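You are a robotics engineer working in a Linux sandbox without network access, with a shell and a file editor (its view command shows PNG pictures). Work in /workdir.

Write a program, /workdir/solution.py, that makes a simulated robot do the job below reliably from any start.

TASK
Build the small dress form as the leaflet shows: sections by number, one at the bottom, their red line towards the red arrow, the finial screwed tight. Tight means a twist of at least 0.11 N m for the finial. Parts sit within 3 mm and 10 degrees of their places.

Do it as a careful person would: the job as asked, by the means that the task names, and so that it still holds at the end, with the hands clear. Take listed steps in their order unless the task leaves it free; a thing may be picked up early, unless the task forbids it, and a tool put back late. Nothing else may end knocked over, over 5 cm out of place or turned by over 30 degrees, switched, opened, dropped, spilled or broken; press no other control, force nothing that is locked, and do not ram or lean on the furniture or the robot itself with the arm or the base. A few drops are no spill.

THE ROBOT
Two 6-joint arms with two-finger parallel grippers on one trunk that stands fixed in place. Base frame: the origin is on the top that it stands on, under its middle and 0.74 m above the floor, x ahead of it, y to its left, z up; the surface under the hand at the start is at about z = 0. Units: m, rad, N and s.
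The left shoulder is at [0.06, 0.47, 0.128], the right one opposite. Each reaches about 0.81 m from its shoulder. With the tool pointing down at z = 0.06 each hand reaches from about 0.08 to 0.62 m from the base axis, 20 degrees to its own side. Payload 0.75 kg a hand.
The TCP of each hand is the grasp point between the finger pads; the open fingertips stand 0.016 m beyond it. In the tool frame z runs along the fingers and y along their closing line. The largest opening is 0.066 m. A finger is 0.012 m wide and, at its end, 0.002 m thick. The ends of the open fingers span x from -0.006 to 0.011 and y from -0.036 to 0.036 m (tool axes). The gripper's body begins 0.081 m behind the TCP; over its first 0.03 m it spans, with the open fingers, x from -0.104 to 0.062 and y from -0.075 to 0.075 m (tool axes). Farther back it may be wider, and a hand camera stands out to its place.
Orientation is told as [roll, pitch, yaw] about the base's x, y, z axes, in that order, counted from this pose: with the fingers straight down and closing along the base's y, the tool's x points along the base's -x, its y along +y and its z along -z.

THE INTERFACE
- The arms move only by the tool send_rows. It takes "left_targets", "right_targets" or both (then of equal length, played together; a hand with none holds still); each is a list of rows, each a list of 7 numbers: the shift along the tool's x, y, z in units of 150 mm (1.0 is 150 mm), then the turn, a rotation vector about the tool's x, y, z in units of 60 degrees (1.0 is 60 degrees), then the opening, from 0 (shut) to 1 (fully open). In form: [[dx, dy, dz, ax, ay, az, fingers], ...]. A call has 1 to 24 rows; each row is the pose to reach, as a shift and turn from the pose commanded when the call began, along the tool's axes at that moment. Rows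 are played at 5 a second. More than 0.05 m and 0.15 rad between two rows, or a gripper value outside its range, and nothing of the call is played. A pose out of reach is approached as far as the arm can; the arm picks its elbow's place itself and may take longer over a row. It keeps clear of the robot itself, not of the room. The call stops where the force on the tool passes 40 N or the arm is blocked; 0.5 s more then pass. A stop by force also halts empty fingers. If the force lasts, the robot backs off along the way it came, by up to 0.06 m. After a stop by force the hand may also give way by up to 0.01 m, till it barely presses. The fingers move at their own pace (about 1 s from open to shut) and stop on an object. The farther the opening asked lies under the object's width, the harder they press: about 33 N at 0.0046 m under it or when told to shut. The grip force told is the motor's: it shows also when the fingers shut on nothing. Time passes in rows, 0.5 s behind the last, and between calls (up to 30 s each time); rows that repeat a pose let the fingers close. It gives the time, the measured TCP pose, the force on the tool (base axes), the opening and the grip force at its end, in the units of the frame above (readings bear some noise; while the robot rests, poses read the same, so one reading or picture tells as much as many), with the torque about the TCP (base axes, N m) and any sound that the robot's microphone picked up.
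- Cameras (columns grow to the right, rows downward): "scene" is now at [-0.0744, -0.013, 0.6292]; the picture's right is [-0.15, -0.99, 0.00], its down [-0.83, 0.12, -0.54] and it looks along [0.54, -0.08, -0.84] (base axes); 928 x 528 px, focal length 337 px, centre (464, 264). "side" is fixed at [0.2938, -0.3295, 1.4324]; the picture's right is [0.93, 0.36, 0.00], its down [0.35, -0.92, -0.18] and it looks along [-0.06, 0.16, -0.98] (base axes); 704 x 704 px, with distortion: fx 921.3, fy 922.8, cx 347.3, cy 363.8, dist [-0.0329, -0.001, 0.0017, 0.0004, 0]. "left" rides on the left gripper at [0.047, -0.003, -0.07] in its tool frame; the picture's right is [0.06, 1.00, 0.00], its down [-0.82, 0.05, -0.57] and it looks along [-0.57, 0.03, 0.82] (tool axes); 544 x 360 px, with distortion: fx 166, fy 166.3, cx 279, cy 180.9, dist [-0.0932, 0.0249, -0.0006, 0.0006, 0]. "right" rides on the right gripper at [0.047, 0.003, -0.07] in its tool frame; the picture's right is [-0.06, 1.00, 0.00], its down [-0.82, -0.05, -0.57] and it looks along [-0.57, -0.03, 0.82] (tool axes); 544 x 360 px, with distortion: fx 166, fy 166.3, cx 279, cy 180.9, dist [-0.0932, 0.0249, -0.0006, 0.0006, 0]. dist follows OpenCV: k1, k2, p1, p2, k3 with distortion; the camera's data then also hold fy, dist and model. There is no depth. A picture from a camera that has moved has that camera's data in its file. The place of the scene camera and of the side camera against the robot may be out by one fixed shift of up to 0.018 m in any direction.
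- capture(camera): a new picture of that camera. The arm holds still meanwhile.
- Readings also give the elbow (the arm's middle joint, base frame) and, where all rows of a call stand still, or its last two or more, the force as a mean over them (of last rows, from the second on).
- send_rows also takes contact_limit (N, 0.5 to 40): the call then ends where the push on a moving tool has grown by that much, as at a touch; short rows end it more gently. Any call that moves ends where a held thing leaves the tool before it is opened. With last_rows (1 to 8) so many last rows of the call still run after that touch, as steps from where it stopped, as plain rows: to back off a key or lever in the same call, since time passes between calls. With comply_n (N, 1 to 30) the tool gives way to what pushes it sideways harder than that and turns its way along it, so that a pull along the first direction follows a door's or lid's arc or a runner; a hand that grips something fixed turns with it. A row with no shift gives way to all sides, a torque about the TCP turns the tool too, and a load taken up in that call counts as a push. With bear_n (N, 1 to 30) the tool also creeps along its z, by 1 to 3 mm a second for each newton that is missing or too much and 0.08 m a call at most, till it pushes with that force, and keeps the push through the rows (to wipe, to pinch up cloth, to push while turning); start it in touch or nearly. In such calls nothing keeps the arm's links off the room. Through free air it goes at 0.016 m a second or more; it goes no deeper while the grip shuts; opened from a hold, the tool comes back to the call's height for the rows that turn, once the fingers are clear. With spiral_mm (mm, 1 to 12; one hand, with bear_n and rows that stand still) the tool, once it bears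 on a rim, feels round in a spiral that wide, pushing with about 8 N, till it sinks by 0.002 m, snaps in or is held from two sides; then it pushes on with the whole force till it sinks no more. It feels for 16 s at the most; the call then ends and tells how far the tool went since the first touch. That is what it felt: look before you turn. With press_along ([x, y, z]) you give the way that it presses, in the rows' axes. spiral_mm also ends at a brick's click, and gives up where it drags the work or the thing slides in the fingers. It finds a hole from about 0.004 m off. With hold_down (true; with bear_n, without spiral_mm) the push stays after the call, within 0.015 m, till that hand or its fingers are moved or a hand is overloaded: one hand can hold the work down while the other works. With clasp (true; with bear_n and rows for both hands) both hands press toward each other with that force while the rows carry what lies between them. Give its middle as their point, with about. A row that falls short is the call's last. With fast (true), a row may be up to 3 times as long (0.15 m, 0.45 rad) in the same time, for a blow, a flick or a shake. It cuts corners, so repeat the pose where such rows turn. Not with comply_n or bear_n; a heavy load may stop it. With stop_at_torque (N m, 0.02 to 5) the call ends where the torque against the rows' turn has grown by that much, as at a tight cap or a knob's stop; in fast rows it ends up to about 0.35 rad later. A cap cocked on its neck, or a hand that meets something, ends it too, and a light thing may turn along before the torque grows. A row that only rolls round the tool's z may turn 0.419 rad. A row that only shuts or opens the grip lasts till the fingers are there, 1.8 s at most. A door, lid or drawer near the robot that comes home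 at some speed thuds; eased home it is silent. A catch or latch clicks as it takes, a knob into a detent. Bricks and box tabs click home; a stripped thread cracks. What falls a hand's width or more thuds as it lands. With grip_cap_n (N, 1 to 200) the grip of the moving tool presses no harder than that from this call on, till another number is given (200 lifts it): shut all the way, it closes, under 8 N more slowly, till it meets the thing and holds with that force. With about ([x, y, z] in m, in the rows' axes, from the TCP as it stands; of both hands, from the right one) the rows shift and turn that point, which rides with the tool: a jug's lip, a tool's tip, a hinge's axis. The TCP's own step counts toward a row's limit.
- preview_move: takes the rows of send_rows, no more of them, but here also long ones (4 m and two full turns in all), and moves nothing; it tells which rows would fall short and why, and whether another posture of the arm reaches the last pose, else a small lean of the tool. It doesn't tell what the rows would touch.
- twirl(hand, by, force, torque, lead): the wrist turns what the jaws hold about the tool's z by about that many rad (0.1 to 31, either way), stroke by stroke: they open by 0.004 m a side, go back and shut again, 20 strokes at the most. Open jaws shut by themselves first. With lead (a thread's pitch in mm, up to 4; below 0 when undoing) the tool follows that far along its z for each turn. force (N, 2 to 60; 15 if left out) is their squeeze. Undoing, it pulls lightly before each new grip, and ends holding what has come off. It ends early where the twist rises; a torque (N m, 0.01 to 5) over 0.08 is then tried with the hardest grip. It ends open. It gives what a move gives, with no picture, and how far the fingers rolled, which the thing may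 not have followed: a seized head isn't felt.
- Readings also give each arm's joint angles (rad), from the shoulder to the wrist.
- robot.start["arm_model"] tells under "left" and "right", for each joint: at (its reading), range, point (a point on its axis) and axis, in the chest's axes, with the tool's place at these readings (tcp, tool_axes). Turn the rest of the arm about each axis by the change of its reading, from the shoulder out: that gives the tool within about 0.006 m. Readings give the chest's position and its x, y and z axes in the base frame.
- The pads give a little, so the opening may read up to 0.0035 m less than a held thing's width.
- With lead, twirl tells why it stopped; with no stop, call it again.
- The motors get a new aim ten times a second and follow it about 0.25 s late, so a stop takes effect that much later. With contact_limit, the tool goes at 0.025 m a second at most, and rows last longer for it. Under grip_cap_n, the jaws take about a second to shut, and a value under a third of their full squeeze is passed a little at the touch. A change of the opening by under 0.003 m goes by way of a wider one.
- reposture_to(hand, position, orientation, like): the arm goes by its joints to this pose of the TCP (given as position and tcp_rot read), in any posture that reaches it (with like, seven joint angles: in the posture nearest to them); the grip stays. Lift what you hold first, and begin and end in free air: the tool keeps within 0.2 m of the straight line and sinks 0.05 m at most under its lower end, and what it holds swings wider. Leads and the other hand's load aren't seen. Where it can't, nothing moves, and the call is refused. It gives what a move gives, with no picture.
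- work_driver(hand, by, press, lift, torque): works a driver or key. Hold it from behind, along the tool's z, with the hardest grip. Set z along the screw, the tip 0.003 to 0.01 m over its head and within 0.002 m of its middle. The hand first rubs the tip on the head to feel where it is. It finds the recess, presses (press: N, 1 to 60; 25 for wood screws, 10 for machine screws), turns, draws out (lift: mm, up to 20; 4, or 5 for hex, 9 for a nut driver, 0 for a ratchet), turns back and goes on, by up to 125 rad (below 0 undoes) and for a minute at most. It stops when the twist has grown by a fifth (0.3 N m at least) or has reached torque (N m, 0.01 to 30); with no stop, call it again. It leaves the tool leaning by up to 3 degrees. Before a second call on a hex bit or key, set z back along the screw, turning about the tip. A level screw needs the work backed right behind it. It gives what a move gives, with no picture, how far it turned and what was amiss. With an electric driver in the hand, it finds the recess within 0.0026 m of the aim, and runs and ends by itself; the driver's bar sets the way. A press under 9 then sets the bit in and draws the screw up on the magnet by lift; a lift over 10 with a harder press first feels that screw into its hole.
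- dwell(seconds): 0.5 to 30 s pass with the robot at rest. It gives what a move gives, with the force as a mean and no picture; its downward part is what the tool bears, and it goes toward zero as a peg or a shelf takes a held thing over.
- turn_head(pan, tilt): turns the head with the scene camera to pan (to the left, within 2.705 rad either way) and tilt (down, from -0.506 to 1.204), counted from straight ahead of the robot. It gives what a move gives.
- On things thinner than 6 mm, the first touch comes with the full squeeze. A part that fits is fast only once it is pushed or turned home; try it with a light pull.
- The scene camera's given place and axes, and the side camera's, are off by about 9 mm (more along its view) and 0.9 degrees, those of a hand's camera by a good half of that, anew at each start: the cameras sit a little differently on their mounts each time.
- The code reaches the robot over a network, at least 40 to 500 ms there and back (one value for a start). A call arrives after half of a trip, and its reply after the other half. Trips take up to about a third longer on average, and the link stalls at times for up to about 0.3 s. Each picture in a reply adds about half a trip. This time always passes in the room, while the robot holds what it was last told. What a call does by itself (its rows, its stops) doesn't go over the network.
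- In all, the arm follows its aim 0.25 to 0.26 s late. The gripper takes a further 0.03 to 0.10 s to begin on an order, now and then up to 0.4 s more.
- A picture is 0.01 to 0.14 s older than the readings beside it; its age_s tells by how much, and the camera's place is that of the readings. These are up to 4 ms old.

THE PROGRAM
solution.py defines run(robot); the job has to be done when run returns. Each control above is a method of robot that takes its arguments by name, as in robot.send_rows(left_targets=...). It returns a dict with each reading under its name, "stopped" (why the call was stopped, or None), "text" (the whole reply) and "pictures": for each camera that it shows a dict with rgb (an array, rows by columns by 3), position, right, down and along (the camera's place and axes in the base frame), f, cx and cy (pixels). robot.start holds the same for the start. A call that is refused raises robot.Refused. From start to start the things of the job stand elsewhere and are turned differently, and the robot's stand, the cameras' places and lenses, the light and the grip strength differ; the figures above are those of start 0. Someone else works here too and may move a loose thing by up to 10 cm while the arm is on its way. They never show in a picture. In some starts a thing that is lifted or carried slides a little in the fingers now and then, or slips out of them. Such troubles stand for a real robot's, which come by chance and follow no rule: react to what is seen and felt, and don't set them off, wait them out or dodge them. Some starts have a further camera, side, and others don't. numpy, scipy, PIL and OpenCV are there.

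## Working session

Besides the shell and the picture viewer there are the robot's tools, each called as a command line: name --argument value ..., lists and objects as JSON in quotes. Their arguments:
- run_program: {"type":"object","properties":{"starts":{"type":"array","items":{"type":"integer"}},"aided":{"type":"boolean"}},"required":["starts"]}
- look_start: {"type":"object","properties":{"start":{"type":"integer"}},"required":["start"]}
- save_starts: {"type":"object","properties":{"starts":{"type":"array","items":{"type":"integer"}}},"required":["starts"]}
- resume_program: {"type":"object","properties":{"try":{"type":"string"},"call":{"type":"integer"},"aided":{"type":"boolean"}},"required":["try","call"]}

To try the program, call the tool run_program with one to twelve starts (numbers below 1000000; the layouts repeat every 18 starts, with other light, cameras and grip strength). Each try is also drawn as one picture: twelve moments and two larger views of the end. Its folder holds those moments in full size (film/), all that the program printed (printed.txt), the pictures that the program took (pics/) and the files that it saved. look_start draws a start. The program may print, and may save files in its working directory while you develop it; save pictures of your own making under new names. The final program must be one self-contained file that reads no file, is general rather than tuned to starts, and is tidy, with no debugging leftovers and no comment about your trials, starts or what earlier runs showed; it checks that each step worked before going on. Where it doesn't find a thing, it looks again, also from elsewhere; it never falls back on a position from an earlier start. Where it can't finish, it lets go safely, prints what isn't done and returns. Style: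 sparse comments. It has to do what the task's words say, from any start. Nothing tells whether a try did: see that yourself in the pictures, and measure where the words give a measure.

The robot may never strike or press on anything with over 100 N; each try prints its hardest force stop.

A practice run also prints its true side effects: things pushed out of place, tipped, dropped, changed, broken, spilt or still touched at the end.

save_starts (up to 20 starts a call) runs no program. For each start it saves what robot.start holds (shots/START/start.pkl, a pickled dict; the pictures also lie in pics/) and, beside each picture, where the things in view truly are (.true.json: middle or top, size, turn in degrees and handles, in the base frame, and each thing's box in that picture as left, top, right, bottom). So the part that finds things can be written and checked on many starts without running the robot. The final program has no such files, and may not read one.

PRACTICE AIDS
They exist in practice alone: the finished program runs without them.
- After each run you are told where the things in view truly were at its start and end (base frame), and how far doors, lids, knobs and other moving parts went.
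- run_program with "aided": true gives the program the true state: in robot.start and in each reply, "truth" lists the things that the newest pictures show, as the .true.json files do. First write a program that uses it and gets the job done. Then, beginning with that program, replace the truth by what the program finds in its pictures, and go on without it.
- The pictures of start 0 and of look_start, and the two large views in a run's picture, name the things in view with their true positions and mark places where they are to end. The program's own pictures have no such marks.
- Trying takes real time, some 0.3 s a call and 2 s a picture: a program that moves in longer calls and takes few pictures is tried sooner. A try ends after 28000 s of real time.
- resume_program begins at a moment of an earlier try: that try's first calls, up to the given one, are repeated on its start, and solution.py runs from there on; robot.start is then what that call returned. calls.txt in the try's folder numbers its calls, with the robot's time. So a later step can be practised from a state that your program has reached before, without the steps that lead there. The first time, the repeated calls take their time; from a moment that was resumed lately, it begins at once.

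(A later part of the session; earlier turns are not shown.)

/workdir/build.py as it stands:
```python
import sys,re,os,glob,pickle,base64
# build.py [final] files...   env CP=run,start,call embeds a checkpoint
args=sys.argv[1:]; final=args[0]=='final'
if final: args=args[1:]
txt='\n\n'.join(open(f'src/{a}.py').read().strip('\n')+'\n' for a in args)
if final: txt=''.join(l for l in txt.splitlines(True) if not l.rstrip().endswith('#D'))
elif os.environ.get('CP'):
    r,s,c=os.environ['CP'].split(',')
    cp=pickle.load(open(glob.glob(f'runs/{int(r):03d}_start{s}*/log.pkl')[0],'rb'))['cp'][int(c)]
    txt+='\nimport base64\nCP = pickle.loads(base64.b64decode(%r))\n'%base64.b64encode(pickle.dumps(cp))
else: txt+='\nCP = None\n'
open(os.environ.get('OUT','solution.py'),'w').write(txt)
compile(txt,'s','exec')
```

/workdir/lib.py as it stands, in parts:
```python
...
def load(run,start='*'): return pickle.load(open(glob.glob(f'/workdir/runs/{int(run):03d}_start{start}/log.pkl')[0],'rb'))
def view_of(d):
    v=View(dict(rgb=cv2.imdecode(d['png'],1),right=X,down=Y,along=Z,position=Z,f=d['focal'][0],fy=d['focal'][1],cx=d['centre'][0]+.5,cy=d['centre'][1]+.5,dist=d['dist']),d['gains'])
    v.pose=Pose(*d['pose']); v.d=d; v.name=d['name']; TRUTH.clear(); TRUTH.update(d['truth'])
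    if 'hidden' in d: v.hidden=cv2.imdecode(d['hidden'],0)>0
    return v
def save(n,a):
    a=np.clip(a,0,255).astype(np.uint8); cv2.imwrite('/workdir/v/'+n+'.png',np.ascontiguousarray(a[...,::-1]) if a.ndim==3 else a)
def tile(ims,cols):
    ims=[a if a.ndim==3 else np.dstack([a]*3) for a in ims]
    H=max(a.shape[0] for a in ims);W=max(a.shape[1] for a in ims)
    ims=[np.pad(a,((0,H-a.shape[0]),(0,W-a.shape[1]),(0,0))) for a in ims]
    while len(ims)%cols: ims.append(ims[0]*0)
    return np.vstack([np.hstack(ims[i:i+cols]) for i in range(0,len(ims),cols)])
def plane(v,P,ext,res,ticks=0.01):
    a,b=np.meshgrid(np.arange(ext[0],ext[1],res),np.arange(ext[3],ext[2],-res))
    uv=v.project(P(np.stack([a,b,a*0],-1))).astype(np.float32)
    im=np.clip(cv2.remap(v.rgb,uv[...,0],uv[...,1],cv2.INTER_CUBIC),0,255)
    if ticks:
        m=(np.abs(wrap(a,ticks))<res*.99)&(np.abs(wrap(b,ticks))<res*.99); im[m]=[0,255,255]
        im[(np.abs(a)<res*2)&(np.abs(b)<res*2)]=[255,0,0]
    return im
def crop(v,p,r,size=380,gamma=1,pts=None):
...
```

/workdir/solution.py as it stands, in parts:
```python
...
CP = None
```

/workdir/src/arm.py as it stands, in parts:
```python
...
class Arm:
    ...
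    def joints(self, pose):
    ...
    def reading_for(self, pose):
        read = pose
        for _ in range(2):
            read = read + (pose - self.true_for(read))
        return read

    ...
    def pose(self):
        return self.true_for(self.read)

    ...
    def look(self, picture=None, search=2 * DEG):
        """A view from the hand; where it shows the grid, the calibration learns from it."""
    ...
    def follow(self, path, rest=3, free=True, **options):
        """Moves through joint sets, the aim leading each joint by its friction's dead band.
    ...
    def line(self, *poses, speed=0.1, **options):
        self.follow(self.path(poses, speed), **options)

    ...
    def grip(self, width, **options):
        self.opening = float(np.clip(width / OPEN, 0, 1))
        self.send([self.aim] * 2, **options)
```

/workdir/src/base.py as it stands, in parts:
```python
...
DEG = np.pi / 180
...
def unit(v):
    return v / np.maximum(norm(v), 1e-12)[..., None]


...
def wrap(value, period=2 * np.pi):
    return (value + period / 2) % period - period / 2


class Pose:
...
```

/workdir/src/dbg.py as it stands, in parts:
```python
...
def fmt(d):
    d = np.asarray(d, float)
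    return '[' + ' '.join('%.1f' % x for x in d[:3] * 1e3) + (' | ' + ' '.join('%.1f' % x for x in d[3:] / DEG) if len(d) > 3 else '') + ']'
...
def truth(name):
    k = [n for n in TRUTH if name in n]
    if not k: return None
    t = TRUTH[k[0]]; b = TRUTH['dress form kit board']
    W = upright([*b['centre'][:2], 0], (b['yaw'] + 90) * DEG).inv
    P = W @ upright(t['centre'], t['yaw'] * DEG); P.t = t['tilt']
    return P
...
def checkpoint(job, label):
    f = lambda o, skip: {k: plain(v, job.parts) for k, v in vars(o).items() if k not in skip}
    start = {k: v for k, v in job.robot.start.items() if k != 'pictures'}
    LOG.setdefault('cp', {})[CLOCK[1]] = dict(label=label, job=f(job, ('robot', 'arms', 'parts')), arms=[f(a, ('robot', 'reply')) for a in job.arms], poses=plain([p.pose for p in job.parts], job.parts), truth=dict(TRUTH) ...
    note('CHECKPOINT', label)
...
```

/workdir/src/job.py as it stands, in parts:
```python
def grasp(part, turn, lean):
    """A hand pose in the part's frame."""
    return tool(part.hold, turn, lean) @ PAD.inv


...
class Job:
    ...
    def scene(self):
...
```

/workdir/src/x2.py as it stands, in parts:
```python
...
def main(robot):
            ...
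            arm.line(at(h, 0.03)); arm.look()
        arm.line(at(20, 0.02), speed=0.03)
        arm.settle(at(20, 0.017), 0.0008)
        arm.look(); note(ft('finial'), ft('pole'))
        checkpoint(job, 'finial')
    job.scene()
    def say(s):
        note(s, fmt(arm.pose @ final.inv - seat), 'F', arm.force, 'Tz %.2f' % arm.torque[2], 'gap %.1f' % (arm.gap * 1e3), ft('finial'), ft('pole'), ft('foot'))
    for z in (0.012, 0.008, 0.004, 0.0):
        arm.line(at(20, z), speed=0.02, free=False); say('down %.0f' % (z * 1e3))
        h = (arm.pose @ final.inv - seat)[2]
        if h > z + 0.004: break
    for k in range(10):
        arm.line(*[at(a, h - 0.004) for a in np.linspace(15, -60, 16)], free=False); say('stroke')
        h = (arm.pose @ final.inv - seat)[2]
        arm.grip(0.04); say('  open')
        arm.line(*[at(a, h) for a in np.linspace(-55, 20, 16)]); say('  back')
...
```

```bash
cd /workdir; for d in runs/015*; do echo $d; grep -v " look " $d/printed.txt | sed -n '/CHECKPOINT/,$p' | sed 's/(true //g; s/ yaw//g; s/ tilt//g; s/\.0\b//g' | cut -c1-190; done
```

```text
runs/015_start8
  73   163s v25 CHECKPOINT finial
  75   166s v26 down 12 [1.8 -1.4 12.9 | -0 -0 19.8] F [4.1 6.1 0.2] Tz -0.08 gap 25.5 [-50 -1 283] 69 0) [-50 0 143] -90 0) [-50 0 26] -90 0)
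  76   168s v26 down 8 [2.4 -1 11.1 | -0 -0 19.5] F [10.8 14.2  6.3] Tz 0.13 gap 25.5 [-49 0 281] 69 0) [-50 0 143] -90 0) [-50 0 26] -90 0)
  77   170s v26 down 4 [1.8 -0.9 8.1 | 0.1 -0.1 19.4] F [10.4 14.8  8.2] Tz 0.14 gap 25.5 [-49 0 278] 68 0) [-50 0 143] -90 0) [-50 0 26] -90 0)
  78   174s v26 stroke [-1.1 -1.6 8.2 | 0.5 -0.1 -60.3] F [ -2.2 -13.6  -7.6] Tz 0.17 gap 25.5 [-51 -2 278] -12 1) [-50 -1 143] -93 0) [-50 0 26] -90 0)
  79   176s v26   open [-1.1 -1.3 8.1 | 0.6 -0.1 -60.3] F [0.7 3.  2.3] Tz -0.13 gap 40.5 [-50 0 278] -11 0) [-50 0 143] -93 0) [-50 0 26] -90 0)
  80   181s v26   back [1.8 -2.9 14.7 | 0.3 -0.1 19.5] F [ -9.3 -11.9  -7.8] Tz -0.19 gap 40.5 [-50 0 278] -11 0) [-50 0 143] -93 0) [-50 0 26] -90 0)
  81   183s v26   shut [1.8 -2.3 15.2 | 0.5 -0.1 19.6] F [-2.9 -3.5  0.2] Tz 0.12 gap 25.4 [-51 0 278] -11 0) [-50 0 143] -93 0) [-50 0 26] -90 0)
  82   187s v26 stroke [0.8 0.9 14.4 | 1.8 -0.7 -59.8] F [ -1.  -10.7   0.4] Tz 0.20 gap 25.4 [-47 2 278] -91 1) [-49 1 142] -93 1) [-50 0 26] -90 0)
  83   190s v26   open [0.7 1.2 14.5 | 1.8 -0.6 -59.9] F [ 1.2 10.   6.1] Tz -0.14 gap 40.4 [-50 0 278] -90 0) [-50 0 143] -92 0) [-50 0 26] -90 0)
  84   194s v26   back [1.2 -0.1 12.8 | -0.2 -0.3 20] F [ -9.3 -12.9  -8. ] Tz -0.21 gap 40.4 [-50 0 278] -90 0) [-50 0 143] -92 0) [-50 0 26] -90 0)
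  85   196s v26   shut [1.4 0.3 13.1 | -0.1 -0.4 20.1] F [-2.6 -3.6  0.2] Tz 0.11 gap 25.5 [-50 0 278] -90 0) [-50 0 143] -92 0) [-50 0 26] -90 0)
  86   200s v26 stroke [-1.3 0.4 12.9 | 0.6 0.2 -60.1] F [ -2.9 -13.9  -0.5] Tz 0.16 gap 25.4 [-52 0 277] -171 0) [-51 0 143] -93 0) [-50 0 26] -90 0)
  87   202s v26   open [-1.4 0.1 12.9 | 0.4 0.3 -60.4] F [0.3 2.9 1.3] Tz -0.11 gap 40.4 [-50 0 277] -171 0) [-50 0 143] -93 0) [-50 0 26] -90 0)
  88   207s v26   back [-0.1 1 13.6 | 0.2 0.2 20] F [-5.2 -5.8 -2.7] Tz -0.12 gap 40.4 [-50 0 277] -171 0) [-50 0 143] -93 0) [-50 0 26] -90 0)
  89   208s v26   shut [0.1 1.9 14 | 0.5 0.1 20.1] F [1.2 3.3 3.3] Tz 0.02 gap 25.5 [-51 0 277] -171 0) [-50 0 143] -93 0) [-50 0 26] -90 0)
  90   213s v26 stroke [-0.8 -0.3 13.6 | 0.7 -0.2 -59.8] F [ -1.2 -14.2  -0.8] Tz 0.21 gap 25.5 [-53 -2 277] 109 1) [-51 -1 143] -93 1) [-50 0 26] -90 0)
  91   215s v26   open [-0.8 0.1 13.7 | 0.7 -0.1 -59.9] F [0.5 6.9 4.2] Tz -0.09 gap 40.5 [-50 0 277] 110 0) [-50 0 143] -92 0) [-50 0 26] -90 0)
  92   220s v26   back [-0.3 -0.3 13 | 0 0.1 19.9] F [ -9.7 -12.8  -8.4] Tz -0.20 gap 40.5 [-50 0 277] 110 0) [-50 0 143] -92 0) [-50 0 26] -90 0)
  93   222s v26   shut [-0.8 -0.1 13.5 | 0.2 0.1 20.2] F [ -7.7 -10.7  -0.3] Tz -0.20 gap 25.4 [-52 -1 277] 110 0) [-51 0 143] -92 0) [-50 0 26] -90 0)
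  94   226s v26 stroke [-1.2 0.5 13.3 | 0.9 -0.3 -59.7] F [ -2.7 -13.9  -0.6] Tz 0.21 gap 25.4 [-52 0 277] 30 0) [-51 0 143] -93 0) [-50 0 26] -90 0)
  95   228s v26   open [-1 0.7 13.5 | 1 -0.3 -59.7] F [0.2 1.6 1.4] Tz -0.14 gap 40.4 [-50 0 277] 31 0) [-50 0 143] -93 0) [-50 0 26] -90 0)
  96   233s v26   back [0.2 0.2 13.5 | 0 0 20] F [-5.1 -5.7 -2.8] Tz -0.12 gap 40.4 [-50 0 277] 31 0) [-50 0 143] -93 0) [-50 0 26] -90 0)
  97   235s v26   shut [-0.5 0.4 14.1 | 0.3 -0.1 20.4] F [ -9.7 -11.6  -2.2] Tz -0.12 gap 25.5 [-52 -1 277] 31 0) [-51 0 143] -93 0) [-50 0 26] -90 0)
  98   239s v26 stroke [-0.8 0.5 13.9 | 0.6 -0.3 -59.8] F [ -1.5 -13.1  -0.2] Tz 0.19 gap 25.5 [-52 -1 277] -49 1) [-51 0 143] -93 0) [-50 0 26] -90 0)
  99   241s v26   open [-0.8 1 13.8 | 0.7 -0.2 -59.8] F [2.  9.9 6.1] Tz -0.12 gap 40.5 [-50 0 277] -49 0) [-50 0 143] -93 0) [-50 0 26] -90 0)
 100   246s v26   back [-0.9 -0.3 14.2 | -0 -0.1 20.1] F [-10.  -13.2  -8.7] Tz -0.18 gap 40.5 [-50 0 277] -49 0) [-50 0 143] -93 0) [-50 0 26] -90 0)
 101   247s v26   shut [-0.9 -0 14.5 | 0.1 -0.1 20.2] F [-5.3 -8.1 -0.5] Tz 0.10 gap 25.5 [-52 -1 277] -49 1) [-51 0 143] -92 1) [-50 0 26] -90 0)
 102   252s v26 stroke [-0.4 0.6 14.3 | 0.7 -0.3 -60.1] F [ -1.3 -14.2  -0.4] Tz 0.19 gap 25.4 [-51 0 276] -129 0) [-51 0 143] -94 0) [-50 0 26] -90 0)
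 103   254s v26   open [-0.4 1 14.3 | 0.9 -0.3 -60.1] F [1.3 9.2 5.3] Tz -0.11 gap 40.4 [-50 0 276] -128 0) [-50 0 143] -93 0) [-50 0 26] -90 0)
 104   258s v26   back [1.5 0.3 14 | -0.1 -0.3 19.9] F [ -9.5 -12.9  -7.9] Tz -0.19 gap 40.4 [-50 0 276] -128 0) [-50 0 143] -93 0) [-50 0 26] -90 0)
 105   260s v26   shut [0.3 0.6 15.5 | 0.4 -0.2 20.2] F [-5.5 -9.8  0.7] Tz -0.03 gap 25.3 [-51 0 276] -128 0) [-50 0 143] -93 0) [-50 0 26] -90 0)
 106   265s v26 stroke [-1 0.6 15.2 | 0.6 -0.1 -60.1] F [ -1.4 -13.2   0.5] Tz 0.21 gap 25.5 [-52 0 276] 151 1) [-51 0 143] -93 1) [-50 0 26] -90 0)
 107   266s v26   open [-1 1 15.3 | 0.7 -0.2 -60.1] F [1.8 8.9 5.5] Tz -0.12 gap 40.5 [-50 0 276] 152 0) [-50 0 143] -93 0) [-50 0 26] -90 0)
 108   271s v26   back [-0 0.1 15.9 | -0 0.3 20.1] F [ -9.9 -11.9  -7.5] Tz -0.21 gap 40.5 [-50 0 276] 152 0) [-50 0 143] -93 0) [-50 0 26] -90 0)
 109   272s v26   shut [0.5 0.8 16.5 | 0.3 0.1 20.2] F [-1.7 -1.8 -0.2] Tz 0.02 gap 25.4 [-51 0 276] 152 0) [-50 0 143] -93 0) [-50 0 26] -90 0)
 110   277s v26 stroke [-0.7 -0 16.4 | 1.1 -0.1 -60] F [ -1.9 -13.   -0.5] Tz 0.18 gap 25.4 [-52 -1 276] 72 0) [-51 0 143] -93 0) [-50 0 26] -90 0)
 111   279s v26   open [-0.7 -0.2 16.3 | 1.1 -0.1 -60.2] F [-1.2 -5.2 -3. ] Tz 0.11 gap 40.4 [-50 0 276] 72 0) [-50 0 143] -93 0) [-50 0 26] -90 0)
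 112   284s v26   back [-1.6 0.4 15.8 | 0.2 -0.2 20.1] F [-5.1 -5.  -2.2] Tz -0.06 gap 40.4 [-50 0 276] 72 0) [-50 0 143] -93 0) [-50 0 26] -90 0)
 113   285s v26   shut [-1.8 0.3 15.7 | 0.2 -0.2 20.2] F [ -8.5 -12.7  -0.6] Tz -0.14 gap 25.4 [-53 -1 276] 73 1) [-51 0 143] -92 1) [-50 0 26] -90 0)
 114   290s v26 stroke [-1.4 0 15.5 | 0.5 -0 -60.1] F [ -1.7 -13.7  -0.5] Tz 0.22 gap 25.4 [-53 -1 276] -8 1) [-51 -1 143] -93 1) [-50 0 26] -90 0)
 115   292s v26   open [-1.4 -0.3 15.3 | 0.3 -0.1 -60.2] F [-0.1  1.5  1.3] Tz -0.12 gap 40.4 [-50 0 276] -7 0) [-50 0 143] -92 0) [-50 0 26] -90 0)
 116   296s v26   back [0.6 -0.4 15 | 0.2 0.2 19.9] F [ -9.4 -11.7  -8.7] Tz -0.20 gap 40.4 [-50 0 276] -7 0) [-50 0 143] -92 0) [-50 0 26] -90 0)
 117   298s v26   shut [0.5 -0.3 15.8 | 0.1 0.2 20] F [ -8.3 -12.2  -2.6] Tz -0.10 gap 25.5 [-51 0 276] -7 0) [-51 0 143] -92 0) [-50 0 26] -90 0)
```

```bash
cd /workdir
python3 - <<'E'
s=open('src/x2.py').read()
a=s.index('    for z in (0.012, 0.008')
s=s[:a]+'''    arm.line(at(20, 0.004), speed=0.02, free=False); say('down')
    arm.line(*[at(a, 0.004) for a in np.linspace(15, -60, 16)], free=False); say('stroke')
    arm.grip(0.045)
    final = grasp(part, (1 - arm.side) * 90 * DEG, 54 * DEG)
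    h = 0.007
    arm.line(at(-73, h)); say('lean')
    def turn(a, b, h, **o):
        arm.follow([arm.joints(arm.reading_for(at(x, h))) for x in np.linspace(a, b, 15)[1:]], **o)
    for k in range(30):
        turn(-73, 27, h, rest=0); b = fmt((arm.pose @ final.inv - seat)[:3] - h * Z)
        arm.grip(0, grip_cap_n=10); y0 = truth('finial').yaw - truth('pole').yaw
        h -= 0.00028
        turn(27, -73, h, rest=0); say('stroke %d back %s' % (k, b))
        if abs(wrap(truth('finial').yaw - truth('pole').yaw - y0)) < 60 * DEG: break
        arm.grip(0.04)
    checkpoint(job, 'tight')
    arm.look(); job.scene()
'''
open('src/x2.py','w').write(s)
E
CP=15,8,73 python3 build.py base dbg arm kit see plan job x2 x0
```

```text
(no output)
```

resume_program --try "015_start8" --call 73 --aided true

```text
start 8: the program ran to its end; ended at 426 s after 94 calls; force stops 0; side effects: df finial is still touched; picture: runs/016_start8/film.png
truly, at the start (base frame, m): wooden spacer middle [0.201, -0.324, 0.029], turned 134.0 degrees; thigh section middle [0.355, -0.205, 0.02], turned 125.0 degrees; hip section middle [0.214, 0.233, 0.02], turned 115.0 degrees; belly section middle [0.349, -0.107, 0.02], turned 173.0 degrees; waist section middle [0.411, 0.461, 0.02], turned -82.0 degrees; rib section middle [0.257, -0.234, 0.02], turned -105.0 degrees; bust section middle [0.206, 0.386, 0.02], turned -168.0 degrees; shoulder section middle [0.197, -0.064, 0.02], turned -176.0 degrees; neck piece middle [0.352, 0.269, 0.018], turned -51.0 degrees; square pole middle [0.402, 0.21, 0.133], turned -90.0 degrees; finial middle [0.349, -0.311, 0.025], turned 42.0 degrees; form foot middle [0.282, 0.05, 0.026], turned -90.0 degrees; dress form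 kit board middle [0.332, 0.05, 0.022], turned -90.0 degrees
truly, at the end (base frame, m): wooden spacer middle [0.201, -0.324, 0.029], turned 134.0 degrees; thigh section middle [0.355, -0.205, 0.02], turned 125.0 degrees; hip section middle [0.214, 0.233, 0.02], turned 115.0 degrees; belly section middle [0.349, -0.108, 0.02], turned 172.0 degrees; waist section middle [0.41, 0.461, 0.02], turned -82.0 degrees; rib section middle [0.257, -0.234, 0.02], turned -105.0 degrees; bust section middle [0.206, 0.386, 0.02], turned -168.0 degrees; shoulder section middle [0.197, -0.064, 0.02], turned -176.0 degrees; neck piece middle [0.352, 0.269, 0.018], turned -51.0 degrees; square pole middle [0.281, 0.05, 0.143], turned -94.0 degrees; finial middle [0.281, 0.051, 0.272], turned 49.0 degrees; form foot middle [0.282, 0.05, 0.026], turned -90.0 degrees; dress form kit board middle [0.332, 0.05, 0.022], turned -90.0 degrees; dress form leaflet middle [0.62, -0.019, 0.133], turned -91.0 degrees
.0 26.0] yaw -90 tilt 0)
 129   322s v1 stroke 12 back [3.5 -0.4 -0.6] [-3.5 0.7 3.6 | 0.2 0.1 -72.6] F [ -0.9 -13.    0.6] Tz 0.15 gap 25.9 (true [-53.0 0.0 274.0] yaw 150 tilt 1) (true [-51.0 0.0 143.0] yaw -93 tilt 1) (true [-50.0 0.0 26.0] yaw -90 tilt 0)
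 133   333s v1 stroke 13 back [3.1 -2.2 0.2] [-3.4 2.4 3.4 | 0.4 0.2 -72.6] F [ -1.1 -14.4   0.5] Tz 0.12 gap 25.9 (true [-52.0 2.0 274.0] yaw 52 tilt 1) (true [-51.0 1.0 143.0] yaw -93 tilt 1) (true [-50.0 0.0 26.0] yaw -90 tilt 0)
 137   344s v1 stroke 14 back [3.7 -2.3 -0.1] [-2.6 2.0 3.6 | 0.2 -0.0 -72.4] F [ -0.8 -14.7   0.8] Tz 0.14 gap 25.9 (true [-51.0 2.0 274.0] yaw -47 tilt 1) (true [-50.0 1.0 143.0] yaw -93 tilt 0) (true [-50.0 0.0 26.0] yaw -90 tilt 0)
 141   355s v1 stroke 15 back [3.3 -1.5 -1.5] [-4.5 1.4 2.2 | -0.1 0.1 -72.6] F [ -0.6 -13.6   0. ] Tz 0.16 gap 26.0 (true [-53.0 1.0 274.0] yaw -143 tilt 1) (true [-51.0 0.0 143.0] yaw -93 tilt 1) (true [-50.0 0.0 26.0] yaw -90 tilt 0)
 145   367s v1 stroke 16 back [3.4 -1.1 0.2] [-2.5 1.2 4.0 | 0.2 0.2 -72.3] F [ -0.6 -14.4   0.1] Tz 0.16 gap 26.1 (true [-51.0 1.0 273.0] yaw 119 tilt 0) (true [-51.0 0.0 143.0] yaw -93 tilt 0) (true [-50.0 0.0 26.0] yaw -90 tilt 0)
 149   379s v1 stroke 17 back [2.5 -2.2 -2.1] [-2.7 2.5 1.3 | 0.3 0.0 -72.8] F [ -2.2 -15.3  -1.5] Tz 0.17 gap 25.9 (true [-52.0 2.0 273.0] yaw 19 tilt 1) (true [-51.0 1.0 143.0] yaw -93 tilt 1) (true [-50.0 0.0 26.0] yaw -90 tilt 0)
 153   390s v1 stroke 18 back [2.6 -1.8 1.4] [-2.5 1.4 4.1 | 0.7 -0.2 -72.6] F [ -1.  -12.8  -0.3] Tz 0.13 gap 26.0 (true [-52.0 1.0 273.0] yaw -78 tilt 0) (true [-51.0 0.0 143.0] yaw -93 tilt 0) (true [-50.0 0.0 26.0] yaw -90 tilt 0)
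 157   402s v1 stroke 19 back [1.8 -1.2 -2.4] [-2.1 1.1 0.3 | 0.2 -0.1 -72.9] F [ -1.3 -16.1  -2.1] Tz 0.17 gap 26.0 (true [-52.0 1.0 272.0] yaw -177 tilt 0) (true [-51.0 0.0 143.0] yaw -93 tilt 0) (true [-50.0 0.0 26.0] yaw -90 tilt 0)
 161   414s v1 stroke 20 back [2.8 -1.6 0.8] [-2.3 0.7 3.3 | 0.7 0.0 -72.7] F [ -0.3 -14.   -0.3] Tz 0.16 gap 25.9 (true [-52.0 0.0 272.0] yaw 85 tilt 0) (true [-51.0 0.0 143.0] yaw -93 tilt 0) (true [-50.0 0.0 26.0] yaw -90 tilt 0)
 165   425s v1 stroke 21 back [2.5 -0.5 -2.1] [-1.6 0.4 0.3 | -0.1 -0.3 -72.3] F [ -1.  -15.3  -0.2] Tz 0.28 gap 25.9 (true [-51.0 0.0 272.0] yaw 49 tilt 0) (true [-51.0 0.0 143.0] yaw -94 tilt 0) (true [-50.0 0.0 26.0] yaw -90 tilt 0)
 165   425s v1 CHECKPOINT tight
 166   425s v1 right look [0.3 1.2 -2.1 | 0.1 -0.2 -0.2] rest [0.5 0.7 -0.6 | 0.1 -0.0 -0.2]
```

```bash
cd /workdir; for d in runs/016*; do echo $d; grep -v " look " $d/printed.txt | sed 's/(true //g; s/ yaw//g; s/ tilt//g; s/\.0\b//g' | cut -c1-190; done
```

```text
runs/016_start8
  75   166s v1 down [1.1 -0.2 11.9 | 0.7 -0.4 19.9] F [ 9.7 13.9  8.9] Tz 0.11 gap 25.5 [-51 0 282] 69 1) [-49 0 143] -90 0) [-50 0 26] -90 0)
  76   171s v1 stroke [-1.3 -1.1 8.3 | 0.2 -0 -60.5] F [ -2.4 -14.6  -9.2] Tz 0.21 gap 25.5 [-51 -1 278] -12 0) [-50 -1 143] -93 0) [-50 0 26] -90 0)
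  78   175s v1 lean [0.5 -0.9 14.9 | 0.9 -0 -73.4] F [ 0.1 -8.7 -1.4] Tz 0.10 gap 45.5 [-50 0 278] -11 0) [-50 0 143] -93 0) [-50 0 26] -90 0)
  81   184s v1 stroke 0 back [1.4 -1.4 -3.6] [-2.4 0.7 5.1 | 0.1 -0.2 -72.4] F [ -1.5 -15.1  -1.6] Tz 0.13 gap 26 [-53 0 278] -111 1) [-51 0 143] -93 1) [-50 0 26] -90 0)
  85   196s v1 stroke 1 back [2 -1.6 2.3] [-1.5 1.7 9.1 | 0.6 0.2 -72.5] F [ -0.6 -14.4   0.3] Tz 0.13 gap 25.9 [-51 1 277] 151 0) [-51 0 143] -93 0) [-50 0 26] -90 0)
  89   207s v1 stroke 2 back [1.8 -1.4 -2.4] [-3.1 1.7 4.3 | 0 0.1 -72.9] F [ -1.  -15.2  -0.9] Tz 0.15 gap 25.7 [-53 1 277] 53 1) [-51 0 143] -93 1) [-50 0 26] -90 0)
  93   219s v1 stroke 3 back [3.9 -2 2] [-2.2 2.6 8.4 | 0.9 -0.3 -72.3] F [ -1.2 -14.3   1. ] Tz 0.18 gap 25.9 [-51 2 277] -46 1) [-50 1 143] -93 1) [-50 0 26] -90 0)
  97   230s v1 stroke 4 back [1.7 -2.5 -3.6] [-3 2.2 4.3 | 0.1 -0 -72.6] F [ -1.6 -14.7  -2.2] Tz 0.15 gap 26 [-52 2 277] -143 1) [-51 1 143] -93 1) [-50 0 26] -90 0)
 101   242s v1 stroke 5 back [2.9 -1.9 1.3] [-2.2 1 8 | 0.8 0 -72.6] F [ -1.4 -14.2  -0.2] Tz 0.12 gap 26.1 [-51 1 276] 119 0) [-50 0 143] -93 0) [-50 0 26] -90 0)
 105   253s v1 stroke 6 back [3 -1.3 -2.5] [-3.4 1.5 4 | -0 0.1 -72.7] F [ -0.8 -15.3  -0.6] Tz 0.12 gap 25.9 [-53 1 276] 20 1) [-51 0 143] -93 1) [-50 0 26] -90 0)
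 109   264s v1 stroke 7 back [3.5 -1.6 1.3] [-3.8 1.2 6.9 | 0.5 0.1 -72.4] F [ -0.8 -14.1   0.1] Tz 0.16 gap 25.9 [-52 1 276] -77 1) [-51 0 143] -93 1) [-50 0 26] -90 0)
 113   276s v1 stroke 8 back [3 -0.9 -1.4] [-2.1 1.6 3.7 | 0.5 0.1 -72.7] F [ -1.2 -13.7  -0.2] Tz 0.16 gap 26.1 [-52 1 275] -175 1) [-51 0 143] -93 0) [-50 0 26] -90 0)
 117   288s v1 stroke 9 back [1.7 -1.3 -0.3] [-2.2 1.4 4.7 | 0.1 0.2 -72.6] F [ -0.6 -14.5   0.1] Tz 0.17 gap 25.9 [-52 1 275] 86 0) [-51 0 143] -93 0) [-50 0 26] -90 0)
 121   299s v1 stroke 10 back [2.4 -1.5 -0.4] [-3 1.1 4.4 | 0.2 -0.1 -72.6] F [ -1.1 -14.5   0.3] Tz 0.15 gap 26 [-52 1 275] -12 1) [-51 0 143] -93 0) [-50 0 26] -90 0)
 125   310s v1 stroke 11 back [2.9 -1.7 -0.6] [-2.6 1.3 4.2 | 0.1 0.3 -72.5] F [ -1.6 -13.1  -0.3] Tz 0.15 gap 26 [-52 1 275] -112 1) [-51 0 143] -93 0) [-50 0 26] -90 0)
 129   322s v1 stroke 12 back [3.5 -0.4 -0.6] [-3.5 0.7 3.6 | 0.2 0.1 -72.6] F [ -0.9 -13.    0.6] Tz 0.15 gap 25.9 [-53 0 274] 150 1) [-51 0 143] -93 1) [-50 0 26] -90 0)
 133   333s v1 stroke 13 back [3.1 -2.2 0.2] [-3.4 2.4 3.4 | 0.4 0.2 -72.6] F [ -1.1 -14.4   0.5] Tz 0.12 gap 25.9 [-52 2 274] 52 1) [-51 1 143] -93 1) [-50 0 26] -90 0)
 137   344s v1 stroke 14 back [3.7 -2.3 -0.1] [-2.6 2 3.6 | 0.2 -0 -72.4] F [ -0.8 -14.7   0.8] Tz 0.14 gap 25.9 [-51 2 274] -47 1) [-50 1 143] -93 0) [-50 0 26] -90 0)
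 141   355s v1 stroke 15 back [3.3 -1.5 -1.5] [-4.5 1.4 2.2 | -0.1 0.1 -72.6] F [ -0.6 -13.6   0. ] Tz 0.16 gap 26 [-53 1 274] -143 1) [-51 0 143] -93 1) [-50 0 26] -90 0)
 145   367s v1 stroke 16 back [3.4 -1.1 0.2] [-2.5 1.2 4 | 0.2 0.2 -72.3] F [ -0.6 -14.4   0.1] Tz 0.16 gap 26.1 [-51 1 273] 119 0) [-51 0 143] -93 0) [-50 0 26] -90 0)
 149   379s v1 stroke 17 back [2.5 -2.2 -2.1] [-2.7 2.5 1.3 | 0.3 0 -72.8] F [ -2.2 -15.3  -1.5] Tz 0.17 gap 25.9 [-52 2 273] 19 1) [-51 1 143] -93 1) [-50 0 26] -90 0)
 153   390s v1 stroke 18 back [2.6 -1.8 1.4] [-2.5 1.4 4.1 | 0.7 -0.2 -72.6] F [ -1.  -12.8  -0.3] Tz 0.13 gap 26 [-52 1 273] -78 0) [-51 0 143] -93 0) [-50 0 26] -90 0)
 157   402s v1 stroke 19 back [1.8 -1.2 -2.4] [-2.1 1.1 0.3 | 0.2 -0.1 -72.9] F [ -1.3 -16.1  -2.1] Tz 0.17 gap 26 [-52 1 272] -177 0) [-51 0 143] -93 0) [-50 0 26] -90 0)
 161   414s v1 stroke 20 back [2.8 -1.6 0.8] [-2.3 0.7 3.3 | 0.7 0 -72.7] F [ -0.3 -14.   -0.3] Tz 0.16 gap 25.9 [-52 0 272] 85 0) [-51 0 143] -93 0) [-50 0 26] -90 0)
 165   425s v1 stroke 21 back [2.5 -0.5 -2.1] [-1.6 0.4 0.3 | -0.1 -0.3 -72.3] F [ -1.  -15.3  -0.2] Tz 0.28 gap 25.9 [-51 0 272] 49 0) [-51 0 143] -94 0) [-50 0 26] -90 0)
 165   425s v1 CHECKPOINT tight
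```

```bash
cd /workdir && tail -3 runs/016_start8/calls.txt && python3 - <<'E'
s=open('src/x2.py').read()
a=s.index('    arm.line(at(20, 0.004), speed=0.02')
s=s[:a]+'''    final = grasp(part, (1 - arm.side) * 90 * DEG, 54 * DEG)
    h = 0.001
    def turn(a, b, h, **o):
        arm.follow([arm.joints(arm.reading_for(at(x, h))) for x in np.linspace(a, b, 7)[1:]], **o)
    for cap in (5, 10, 14, 18, 22, 27, 200):
        arm.grip(0.04); say('open')
        turn(-73, -33, h)
        arm.grip(0, grip_cap_n=cap)
        turn(-33, -73, h, rest=4); say('stroke %d %.1f' % (cap, arm.reply['right_gripper_force']))
    arm.grip(0.04); say('open')
    turn(-73, -33, h); say('free back')
    turn(-33, -73, h); say('free')
    for cap in (4, 6, 8, 10, 12, 15, 18, 22, 27):
        arm.grip(0, grip_cap_n=cap); y0 = truth('finial').yaw
        turn(-73, -33, h, rest=4); say('undo %d %.1f' % (cap, arm.reply['right_gripper_force']))
        if abs(wrap(truth('finial').yaw - y0)) > 20 * DEG: break
        arm.grip(0.04)
        turn(-33, -73, h)
'''
open('src/x2.py','w').write(s)
E
CP=16,8,165 python3 build.py base dbg arm kit see plan job x2 x0
```

```text
165 425.1 s send_rows
166 425.4 s capture
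167 425.9 s capture
```

resume_program --try "016_start8" --call 165 --aided true

```text
start 8: the program ran to its end; ended at 560 s after 58 calls; force stops 0; side effects: df finial is still touched; picture: runs/017_start8/film.png
truly, at the start (base frame, m): wooden spacer middle [0.201, -0.324, 0.029], turned 134.0 degrees; thigh section middle [0.355, -0.205, 0.02], turned 125.0 degrees; hip section middle [0.214, 0.233, 0.02], turned 115.0 degrees; belly section middle [0.349, -0.107, 0.02], turned 173.0 degrees; waist section middle [0.411, 0.461, 0.02], turned -82.0 degrees; rib section middle [0.257, -0.234, 0.02], turned -105.0 degrees; bust section middle [0.206, 0.386, 0.02], turned -168.0 degrees; shoulder section middle [0.197, -0.064, 0.02], turned -176.0 degrees; neck piece middle [0.352, 0.269, 0.018], turned -51.0 degrees; square pole middle [0.402, 0.21, 0.133], turned -90.0 degrees; finial middle [0.349, -0.311, 0.025], turned 42.0 degrees; form foot middle [0.282, 0.05, 0.026], turned -90.0 degrees; dress form kit board middle [0.332, 0.05, 0.022], turned -90.0 degrees
truly, at the end (base frame, m): wooden spacer middle [0.201, -0.324, 0.029], turned 134.0 degrees; thigh section middle [0.355, -0.205, 0.02], turned 125.0 degrees; hip section middle [0.214, 0.233, 0.02], turned 115.0 degrees; belly section middle [0.349, -0.107, 0.02], turned 172.0 degrees; waist section middle [0.41, 0.461, 0.02], turned -82.0 degrees; rib section middle [0.257, -0.234, 0.02], turned -105.0 degrees; bust section middle [0.206, 0.386, 0.02], turned -168.0 degrees; shoulder section middle [0.197, -0.063, 0.02], turned -176.0 degrees; neck piece middle [0.352, 0.269, 0.018], turned -51.0 degrees; square pole middle [0.283, 0.05, 0.143], turned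 -90.0 degrees; finial middle [0.284, 0.052, 0.272], turned 78.0 degrees; form foot middle [0.283, 0.049, 0.026], turned -92.0 degrees; dress form kit board middle [0.332, 0.05, 0.022], turned -90.0 degrees; dress form leaflet middle [0.62, -0.019, 0.133], turned -91.0 degrees
20 gap 40.5 (true [-49.0 -1.0 272.0] yaw 39 tilt 0) (true [-49.0 -1.0 143.0] yaw -95 tilt 0) (true [-49.0 -1.0 26.0] yaw -92 tilt 0)
 194   492s v1 stroke 200 26.2 [-0.2 -0.9 2.2 | -0.1 -0.2 -72.6] F [ -1.1 -14.8  -0.4] Tz 0.34 gap 25.5 (true [-50.0 -1.0 272.0] yaw 37 tilt 0) (true [-50.0 -1.0 143.0] yaw -97 tilt 0) (true [-49.0 -1.0 26.0] yaw -92 tilt 0)
 195   495s v1 open [-0.3 -0.7 2.0 | 0.0 -0.2 -72.7] F [ 1.2 10.8  5.6] Tz -0.15 gap 40.5 (true [-49.0 -1.0 272.0] yaw 38 tilt 0) (true [-49.0 -1.0 143.0] yaw -95 tilt 0) (true [-49.0 -1.0 26.0] yaw -92 tilt 0)
 196   497s v1 free back [1.0 0.4 -0.9 | 0.1 0.1 -33.2] F [2.  9.2 0.1] Tz 0.00 gap 40.5 (true [-49.0 -1.0 272.0] yaw 38 tilt 0) (true [-49.0 -1.0 143.0] yaw -95 tilt 0) (true [-49.0 -1.0 26.0] yaw -92 tilt 0)
 197   500s v1 free [-1.8 -0.4 3.1 | 0.4 0.1 -73.0] F [ -1.5 -14.6  -6.6] Tz 0.26 gap 40.5 (true [-49.0 -1.0 272.0] yaw 38 tilt 0) (true [-49.0 -1.0 143.0] yaw -95 tilt 0) (true [-49.0 -1.0 26.0] yaw -92 tilt 0)
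 199   505s v1 undo 4 4.6 [2.5 0.9 1.6 | 0.2 -0.0 -33.3] F [ 3.3 13.1  4.2] Tz -0.14 gap 26.4 (true [-49.0 0.0 272.0] yaw 45 tilt 0) (true [-49.0 -1.0 143.0] yaw -89 tilt 0) (true [-49.0 -1.0 26.0] yaw -92 tilt 0)
 203   514s v1 undo 6 4.6 [3.0 1.2 0.6 | -0.1 -0.3 -33.1] F [ 3.6 14.5  4.2] Tz -0.14 gap 26.4 (true [-49.0 -1.0 272.0] yaw 45 tilt 0) (true [-49.0 -1.0 143.0] yaw -88 tilt 0) (true [-49.0 -1.0 26.0] yaw -92 tilt 0)
 207   524s v1 undo 8 6.8 [2.8 1.0 0.8 | 0.0 0.1 -33.4] F [ 4.1 12.6  3.9] Tz -0.12 gap 26.2 (true [-49.0 -1.0 272.0] yaw 45 tilt 0) (true [-49.0 -1.0 143.0] yaw -88 tilt 0) (true [-49.0 -1.0 26.0] yaw -92 tilt 0)
 211   533s v1 undo 10 9.3 [2.4 0.6 0.9 | -0.1 0.1 -33.0] F [ 3.3 13.3  4.9] Tz -0.15 gap 26.1 (true [-49.0 -1.0 272.0] yaw 46 tilt 0) (true [-49.0 -1.0 143.0] yaw -88 tilt 0) (true [-49.0 -1.0 26.0] yaw -92 tilt 0)
 215   542s v1 undo 12 10.3 [2.2 0.5 0.7 | 0.1 0.3 -33.5] F [ 3.9 13.6  4.9] Tz -0.18 gap 26.0 (true [-49.0 -1.0 272.0] yaw 46 tilt 0) (true [-49.0 -1.0 143.0] yaw -88 tilt 0) (true [-49.0 -1.0 26.0] yaw -92 tilt 0)
 219   551s v1 undo 15 15.1 [3.0 1.0 2.0 | 0.4 0.1 -33.3] F [ 3.9 12.5  4.5] Tz -0.30 gap 25.7 (true [-49.0 -1.0 272.0] yaw 54 tilt 0) (true [-49.0 -1.0 143.0] yaw -88 tilt 0) (true [-49.0 -1.0 26.0] yaw -92 tilt 0)
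 223   559s v1 undo 18 16.5 [2.0 0.7 -0.4 | -0.2 -0.2 -33.0] F [ 3.6 13.2  3.6] Tz -0.11 gap 25.7 (true [-48.0 2.0 272.0] yaw 78 tilt 1) (true [-49.0 0.0 143.0] yaw -90 tilt 1) (true [-49.0 -1.0 26.0] yaw -92 tilt 0)
```

```bash
cd /workdir; for d in runs/017*; do echo $d; grep -v " look " $d/printed.txt | sed 's/(true //g; s/ yaw//g; s/ tilt//g; s/\.0\b//g' | cut -c1-190; done
```

```text
runs/017_start8
 167   428s v1 open [-1.4 1.2 0.1 | -0.1 -0.3 -72.6] F [-0.4  1.9  1.3] Tz -0.09 gap 39.8 [-50 0 272] 50 0) [-50 0 143] -93 0) [-50 0 26] -90 0)
 170   436s v1 stroke 5 4.3 [-1.6 -1.2 0.7 | 0 0 -72.8] F [ -0.4 -15.2  -7.1] Tz 0.28 gap 26.3 [-50 -1 272] 49 0) [-50 -1 143] -94 0) [-50 0 26] -90 0)
 171   438s v1 open [-1.6 -1.1 0.6 | 0.1 0.1 -72.9] F [0.9 8.8 4.6] Tz -0.19 gap 40.3 [-50 0 272] 50 0) [-50 0 143] -93 0) [-50 0 26] -90 0)
 174   445s v1 stroke 10 8.6 [-1.7 0 1.6 | 0.2 0.1 -72.5] F [ -0.3 -12.4  -0.2] Tz 0.32 gap 25.9 [-52 -1 272] 49 0) [-51 0 143] -94 0) [-50 0 26] -90 0)
 175   447s v1 open [-1.7 0 1.6 | 0.2 0.2 -72.5] F [0.  1.7 1.6] Tz -0.09 gap 39.8 [-50 0 272] 50 0) [-50 0 143] -93 0) [-50 0 26] -90 0)
 178   454s v1 stroke 14 12.1 [-2.6 -0.7 1.4 | -0.1 0.1 -72.4] F [ -0.5 -15.8  -1.5] Tz 0.33 gap 25.7 [-50 0 272] 45 0) [-50 0 143] -95 0) [-50 0 26] -90 0)
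 179   456s v1 open [-2.7 -0.4 1.3 | 0 0.1 -72.4] F [0.4 7.4 4.8] Tz -0.19 gap 40.7 [-50 0 272] 46 0) [-50 0 143] -93 0) [-50 0 26] -90 0)
 182   465s v1 stroke 18 15.1 [-2.4 -0.5 0.7 | -0.5 -0.2 -72.5] F [ -1.5 -15.4  -1.2] Tz 0.31 gap 25.7 [-50 0 272] 39 0) [-50 0 143] -94 0) [-50 0 26] -90 0)
 183   467s v1 open [-2.4 -0.4 0.7 | -0.4 -0 -72.4] F [0.4 1.5 0.1] Tz -0.06 gap 39.7 [-50 0 272] 40 0) [-50 0 143] -93 0) [-50 0 26] -90 0)
 186   474s v1 stroke 22 19.8 [-2 0 1.9 | -0.2 -0.2 -72.7] F [ -0.4 -15.4  -1.6] Tz 0.35 gap 25.5 [-51 0 272] 39 0) [-50 0 143] -95 0) [-50 0 26] -90 0)
 187   477s v1 open [-2 0.4 1.8 | -0.1 -0 -72.8] F [-0.1  9.8  4.8] Tz -0.18 gap 40.5 [-50 0 272] 40 0) [-50 0 143] -93 0) [-50 0 26] -90 0)
 190   484s v1 stroke 27 25.9 [-0.8 -0.7 0.8 | -0.3 0.1 -72.9] F [ -0.7 -14.6  -1.4] Tz 0.33 gap 25.5 [-50 -1 272] 37 0) [-50 -1 143] -96 0) [-49 -1 26] -92 0)
 191   485s v1 open [-0.9 -0.6 0.7 | -0.2 0.2 -72.9] F [0.6 9.4 3.9] Tz -0.20 gap 40.5 [-49 -1 272] 39 0) [-49 -1 143] -95 0) [-49 -1 26] -92 0)
 194   492s v1 stroke 200 26.2 [-0.2 -0.9 2.2 | -0.1 -0.2 -72.6] F [ -1.1 -14.8  -0.4] Tz 0.34 gap 25.5 [-50 -1 272] 37 0) [-50 -1 143] -97 0) [-49 -1 26] -92 0)
 195   495s v1 open [-0.3 -0.7 2 | 0 -0.2 -72.7] F [ 1.2 10.8  5.6] Tz -0.15 gap 40.5 [-49 -1 272] 38 0) [-49 -1 143] -95 0) [-49 -1 26] -92 0)
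 196   497s v1 free back [1 0.4 -0.9 | 0.1 0.1 -33.2] F [2.  9.2 0.1] Tz 0.00 gap 40.5 [-49 -1 272] 38 0) [-49 -1 143] -95 0) [-49 -1 26] -92 0)
 197   500s v1 free [-1.8 -0.4 3.1 | 0.4 0.1 -73] F [ -1.5 -14.6  -6.6] Tz 0.26 gap 40.5 [-49 -1 272] 38 0) [-49 -1 143] -95 0) [-49 -1 26] -92 0)
 199   505s v1 undo 4 4.6 [2.5 0.9 1.6 | 0.2 -0 -33.3] F [ 3.3 13.1  4.2] Tz -0.14 gap 26.4 [-49 0 272] 45 0) [-49 -1 143] -89 0) [-49 -1 26] -92 0)
 203   514s v1 undo 6 4.6 [3 1.2 0.6 | -0.1 -0.3 -33.1] F [ 3.6 14.5  4.2] Tz -0.14 gap 26.4 [-49 -1 272] 45 0) [-49 -1 143] -88 0) [-49 -1 26] -92 0)
 207   524s v1 undo 8 6.8 [2.8 1 0.8 | 0 0.1 -33.4] F [ 4.1 12.6  3.9] Tz -0.12 gap 26.2 [-49 -1 272] 45 0) [-49 -1 143] -88 0) [-49 -1 26] -92 0)
 211   533s v1 undo 10 9.3 [2.4 0.6 0.9 | -0.1 0.1 -33] F [ 3.3 13.3  4.9] Tz -0.15 gap 26.1 [-49 -1 272] 46 0) [-49 -1 143] -88 0) [-49 -1 26] -92 0)
 215   542s v1 undo 12 10.3 [2.2 0.5 0.7 | 0.1 0.3 -33.5] F [ 3.9 13.6  4.9] Tz -0.18 gap 26 [-49 -1 272] 46 0) [-49 -1 143] -88 0) [-49 -1 26] -92 0)
 219   551s v1 undo 15 15.1 [3 1 2 | 0.4 0.1 -33.3] F [ 3.9 12.5  4.5] Tz -0.30 gap 25.7 [-49 -1 272] 54 0) [-49 -1 143] -88 0) [-49 -1 26] -92 0)
 223   559s v1 undo 18 16.5 [2 0.7 -0.4 | -0.2 -0.2 -33] F [ 3.6 13.2  3.6] Tz -0.11 gap 25.7 [-48 2 272] 78 1) [-49 0 143] -90 1) [-49 -1 26] -92 0)
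```

```bash
cd /workdir
cat > t6.py <<'E'
from lib import *
L=load(15)
print(L['views'][-1]['truth']['finial'])
ims=[]
for i,d in enumerate(L['views']): print(i,d['name'],d['call'],d.get('what'),end='; ')
V=[view_of(d) for d in L['views']]
ims=[plane(V[2],Pose([-.05,0,.022]),(-.09,.09,-.09,.09),.0004),plane(V[7],Pose([-.05,0,.022]),(-.09,.09,-.09,.09),.0004),plane(V[13],Pose([-.05,0,.022]),(-.09,.09,-.09,.09),.0004)]
ims=[(i/255)**.6*255 for i in ims]
ims+=[crop(V[17],[-.05,0,.043],150,450,.6),crop(V[24],[-.05,0,.26],70,450,.7),crop(V[25],[-.05,0,.26],40,450,.7)]
save('a',tile(ims,3))
E
python3 t6.py
```

```text
{'name': 'finial', 'centre': [0.281, 0.05, 0.276], 'size': [0.027, 0.027, 0.032], 'yaw': -7.0, 'tilt': 0, 'foot_top_z': [0.26, 0.292]}
0 scene 2 None; 1 left 2 None; 2 right 2 None; 3 scene 5 None; 4 right 7 None; 5 right 10 None; 6 right 12 None; 7 right 14 None; 8 right 16 None; 9 right 18 None; 10 left 21 None; 11 left 24 None; 12 left 26 None; 13 left 28 None; 14 left 30 None; 15 left 32 None; 16 left 34 ('inspect', 'pole'); 17 left 43 None; 18 scene 44 None; 19 left 54 ('placed', 'pole'); 20 right 57 ('inspect', 'finial'); 21 right 63 None; 22 right 65 None; 23 right 67 None; 24 right 73 None; 25 scene 74 None; 26 right 118 None; 27 scene 119 None; 
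```

View /workdir/v/a.png

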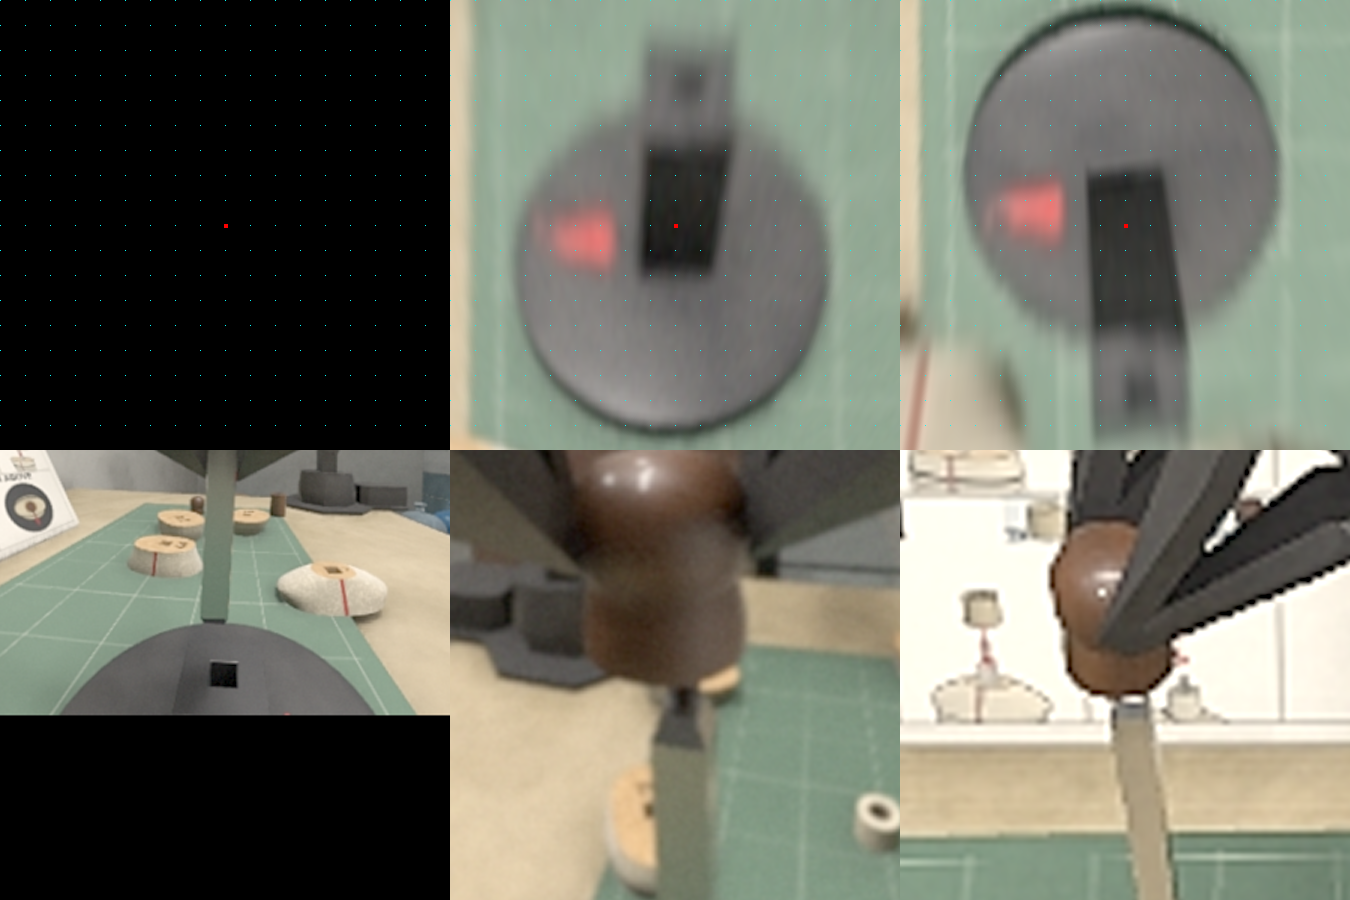

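```bash
cd /workdir && cat > t6.py <<'E'
from lib import *
L=load(0)
V=[view_of(d) for d in L['views'] if d['name']=='scene']
ims=[np.mean([plane(v,Pose([-.05,0,z]),(-.09,.09,-.09,.09),.0004) for v in V],0) for z in (.013,.02,.043)]
ims=[(i/255)**.6*255 for i in ims]
L=load(13); V=[view_of(d) for d in L['views'] if d.get('what',('',''))[0]=='beside']
print([(v.name,v.d['what'][1]) for v in V])
for k in (0,1,6):
    v=V[k]; view_of(v.d); tip=np.array([-.05,0,.143]); tip=tip+(truth('pole').p-tip)*2; tip[2]=.26
    w=unit((tip-v.pose.p)*[1,1,0]); R=np.array([np.cross(w,Z),Z,-w]).T
    ims.append(plane(v,Pose(tip,R),(-.045,.045,-.045,.045),.0002))
save('a',tile(ims,3))
ims=[]
for v in V[2::]: ims.append(crop(v,[-.05,0,.26],170 if v.name!='scene' else 90,330,.8))
save('b',tile(ims,6))
E
python3 t6.py
```

```text
[('right', 'spacer'), ('scene', 'spacer'), ('right', 'section 1'), ('scene', 'section 1'), ('left', 'section 2'), ('scene', 'section 2'), ('right', 'section 3'), ('scene', 'section 3'), ('left', 'section 4'), ('scene', 'section 4'), ('right', 'section 5'), ('scene', 'section 5'), ('left', 'section 6'), ('scene', 'section 6'), ('right', 'section 7'), ('scene', 'section 7'), ('left', 'neck piece'), ('scene', 'neck piece'), ('right', 'finial'), ('scene', 'finial')]
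```

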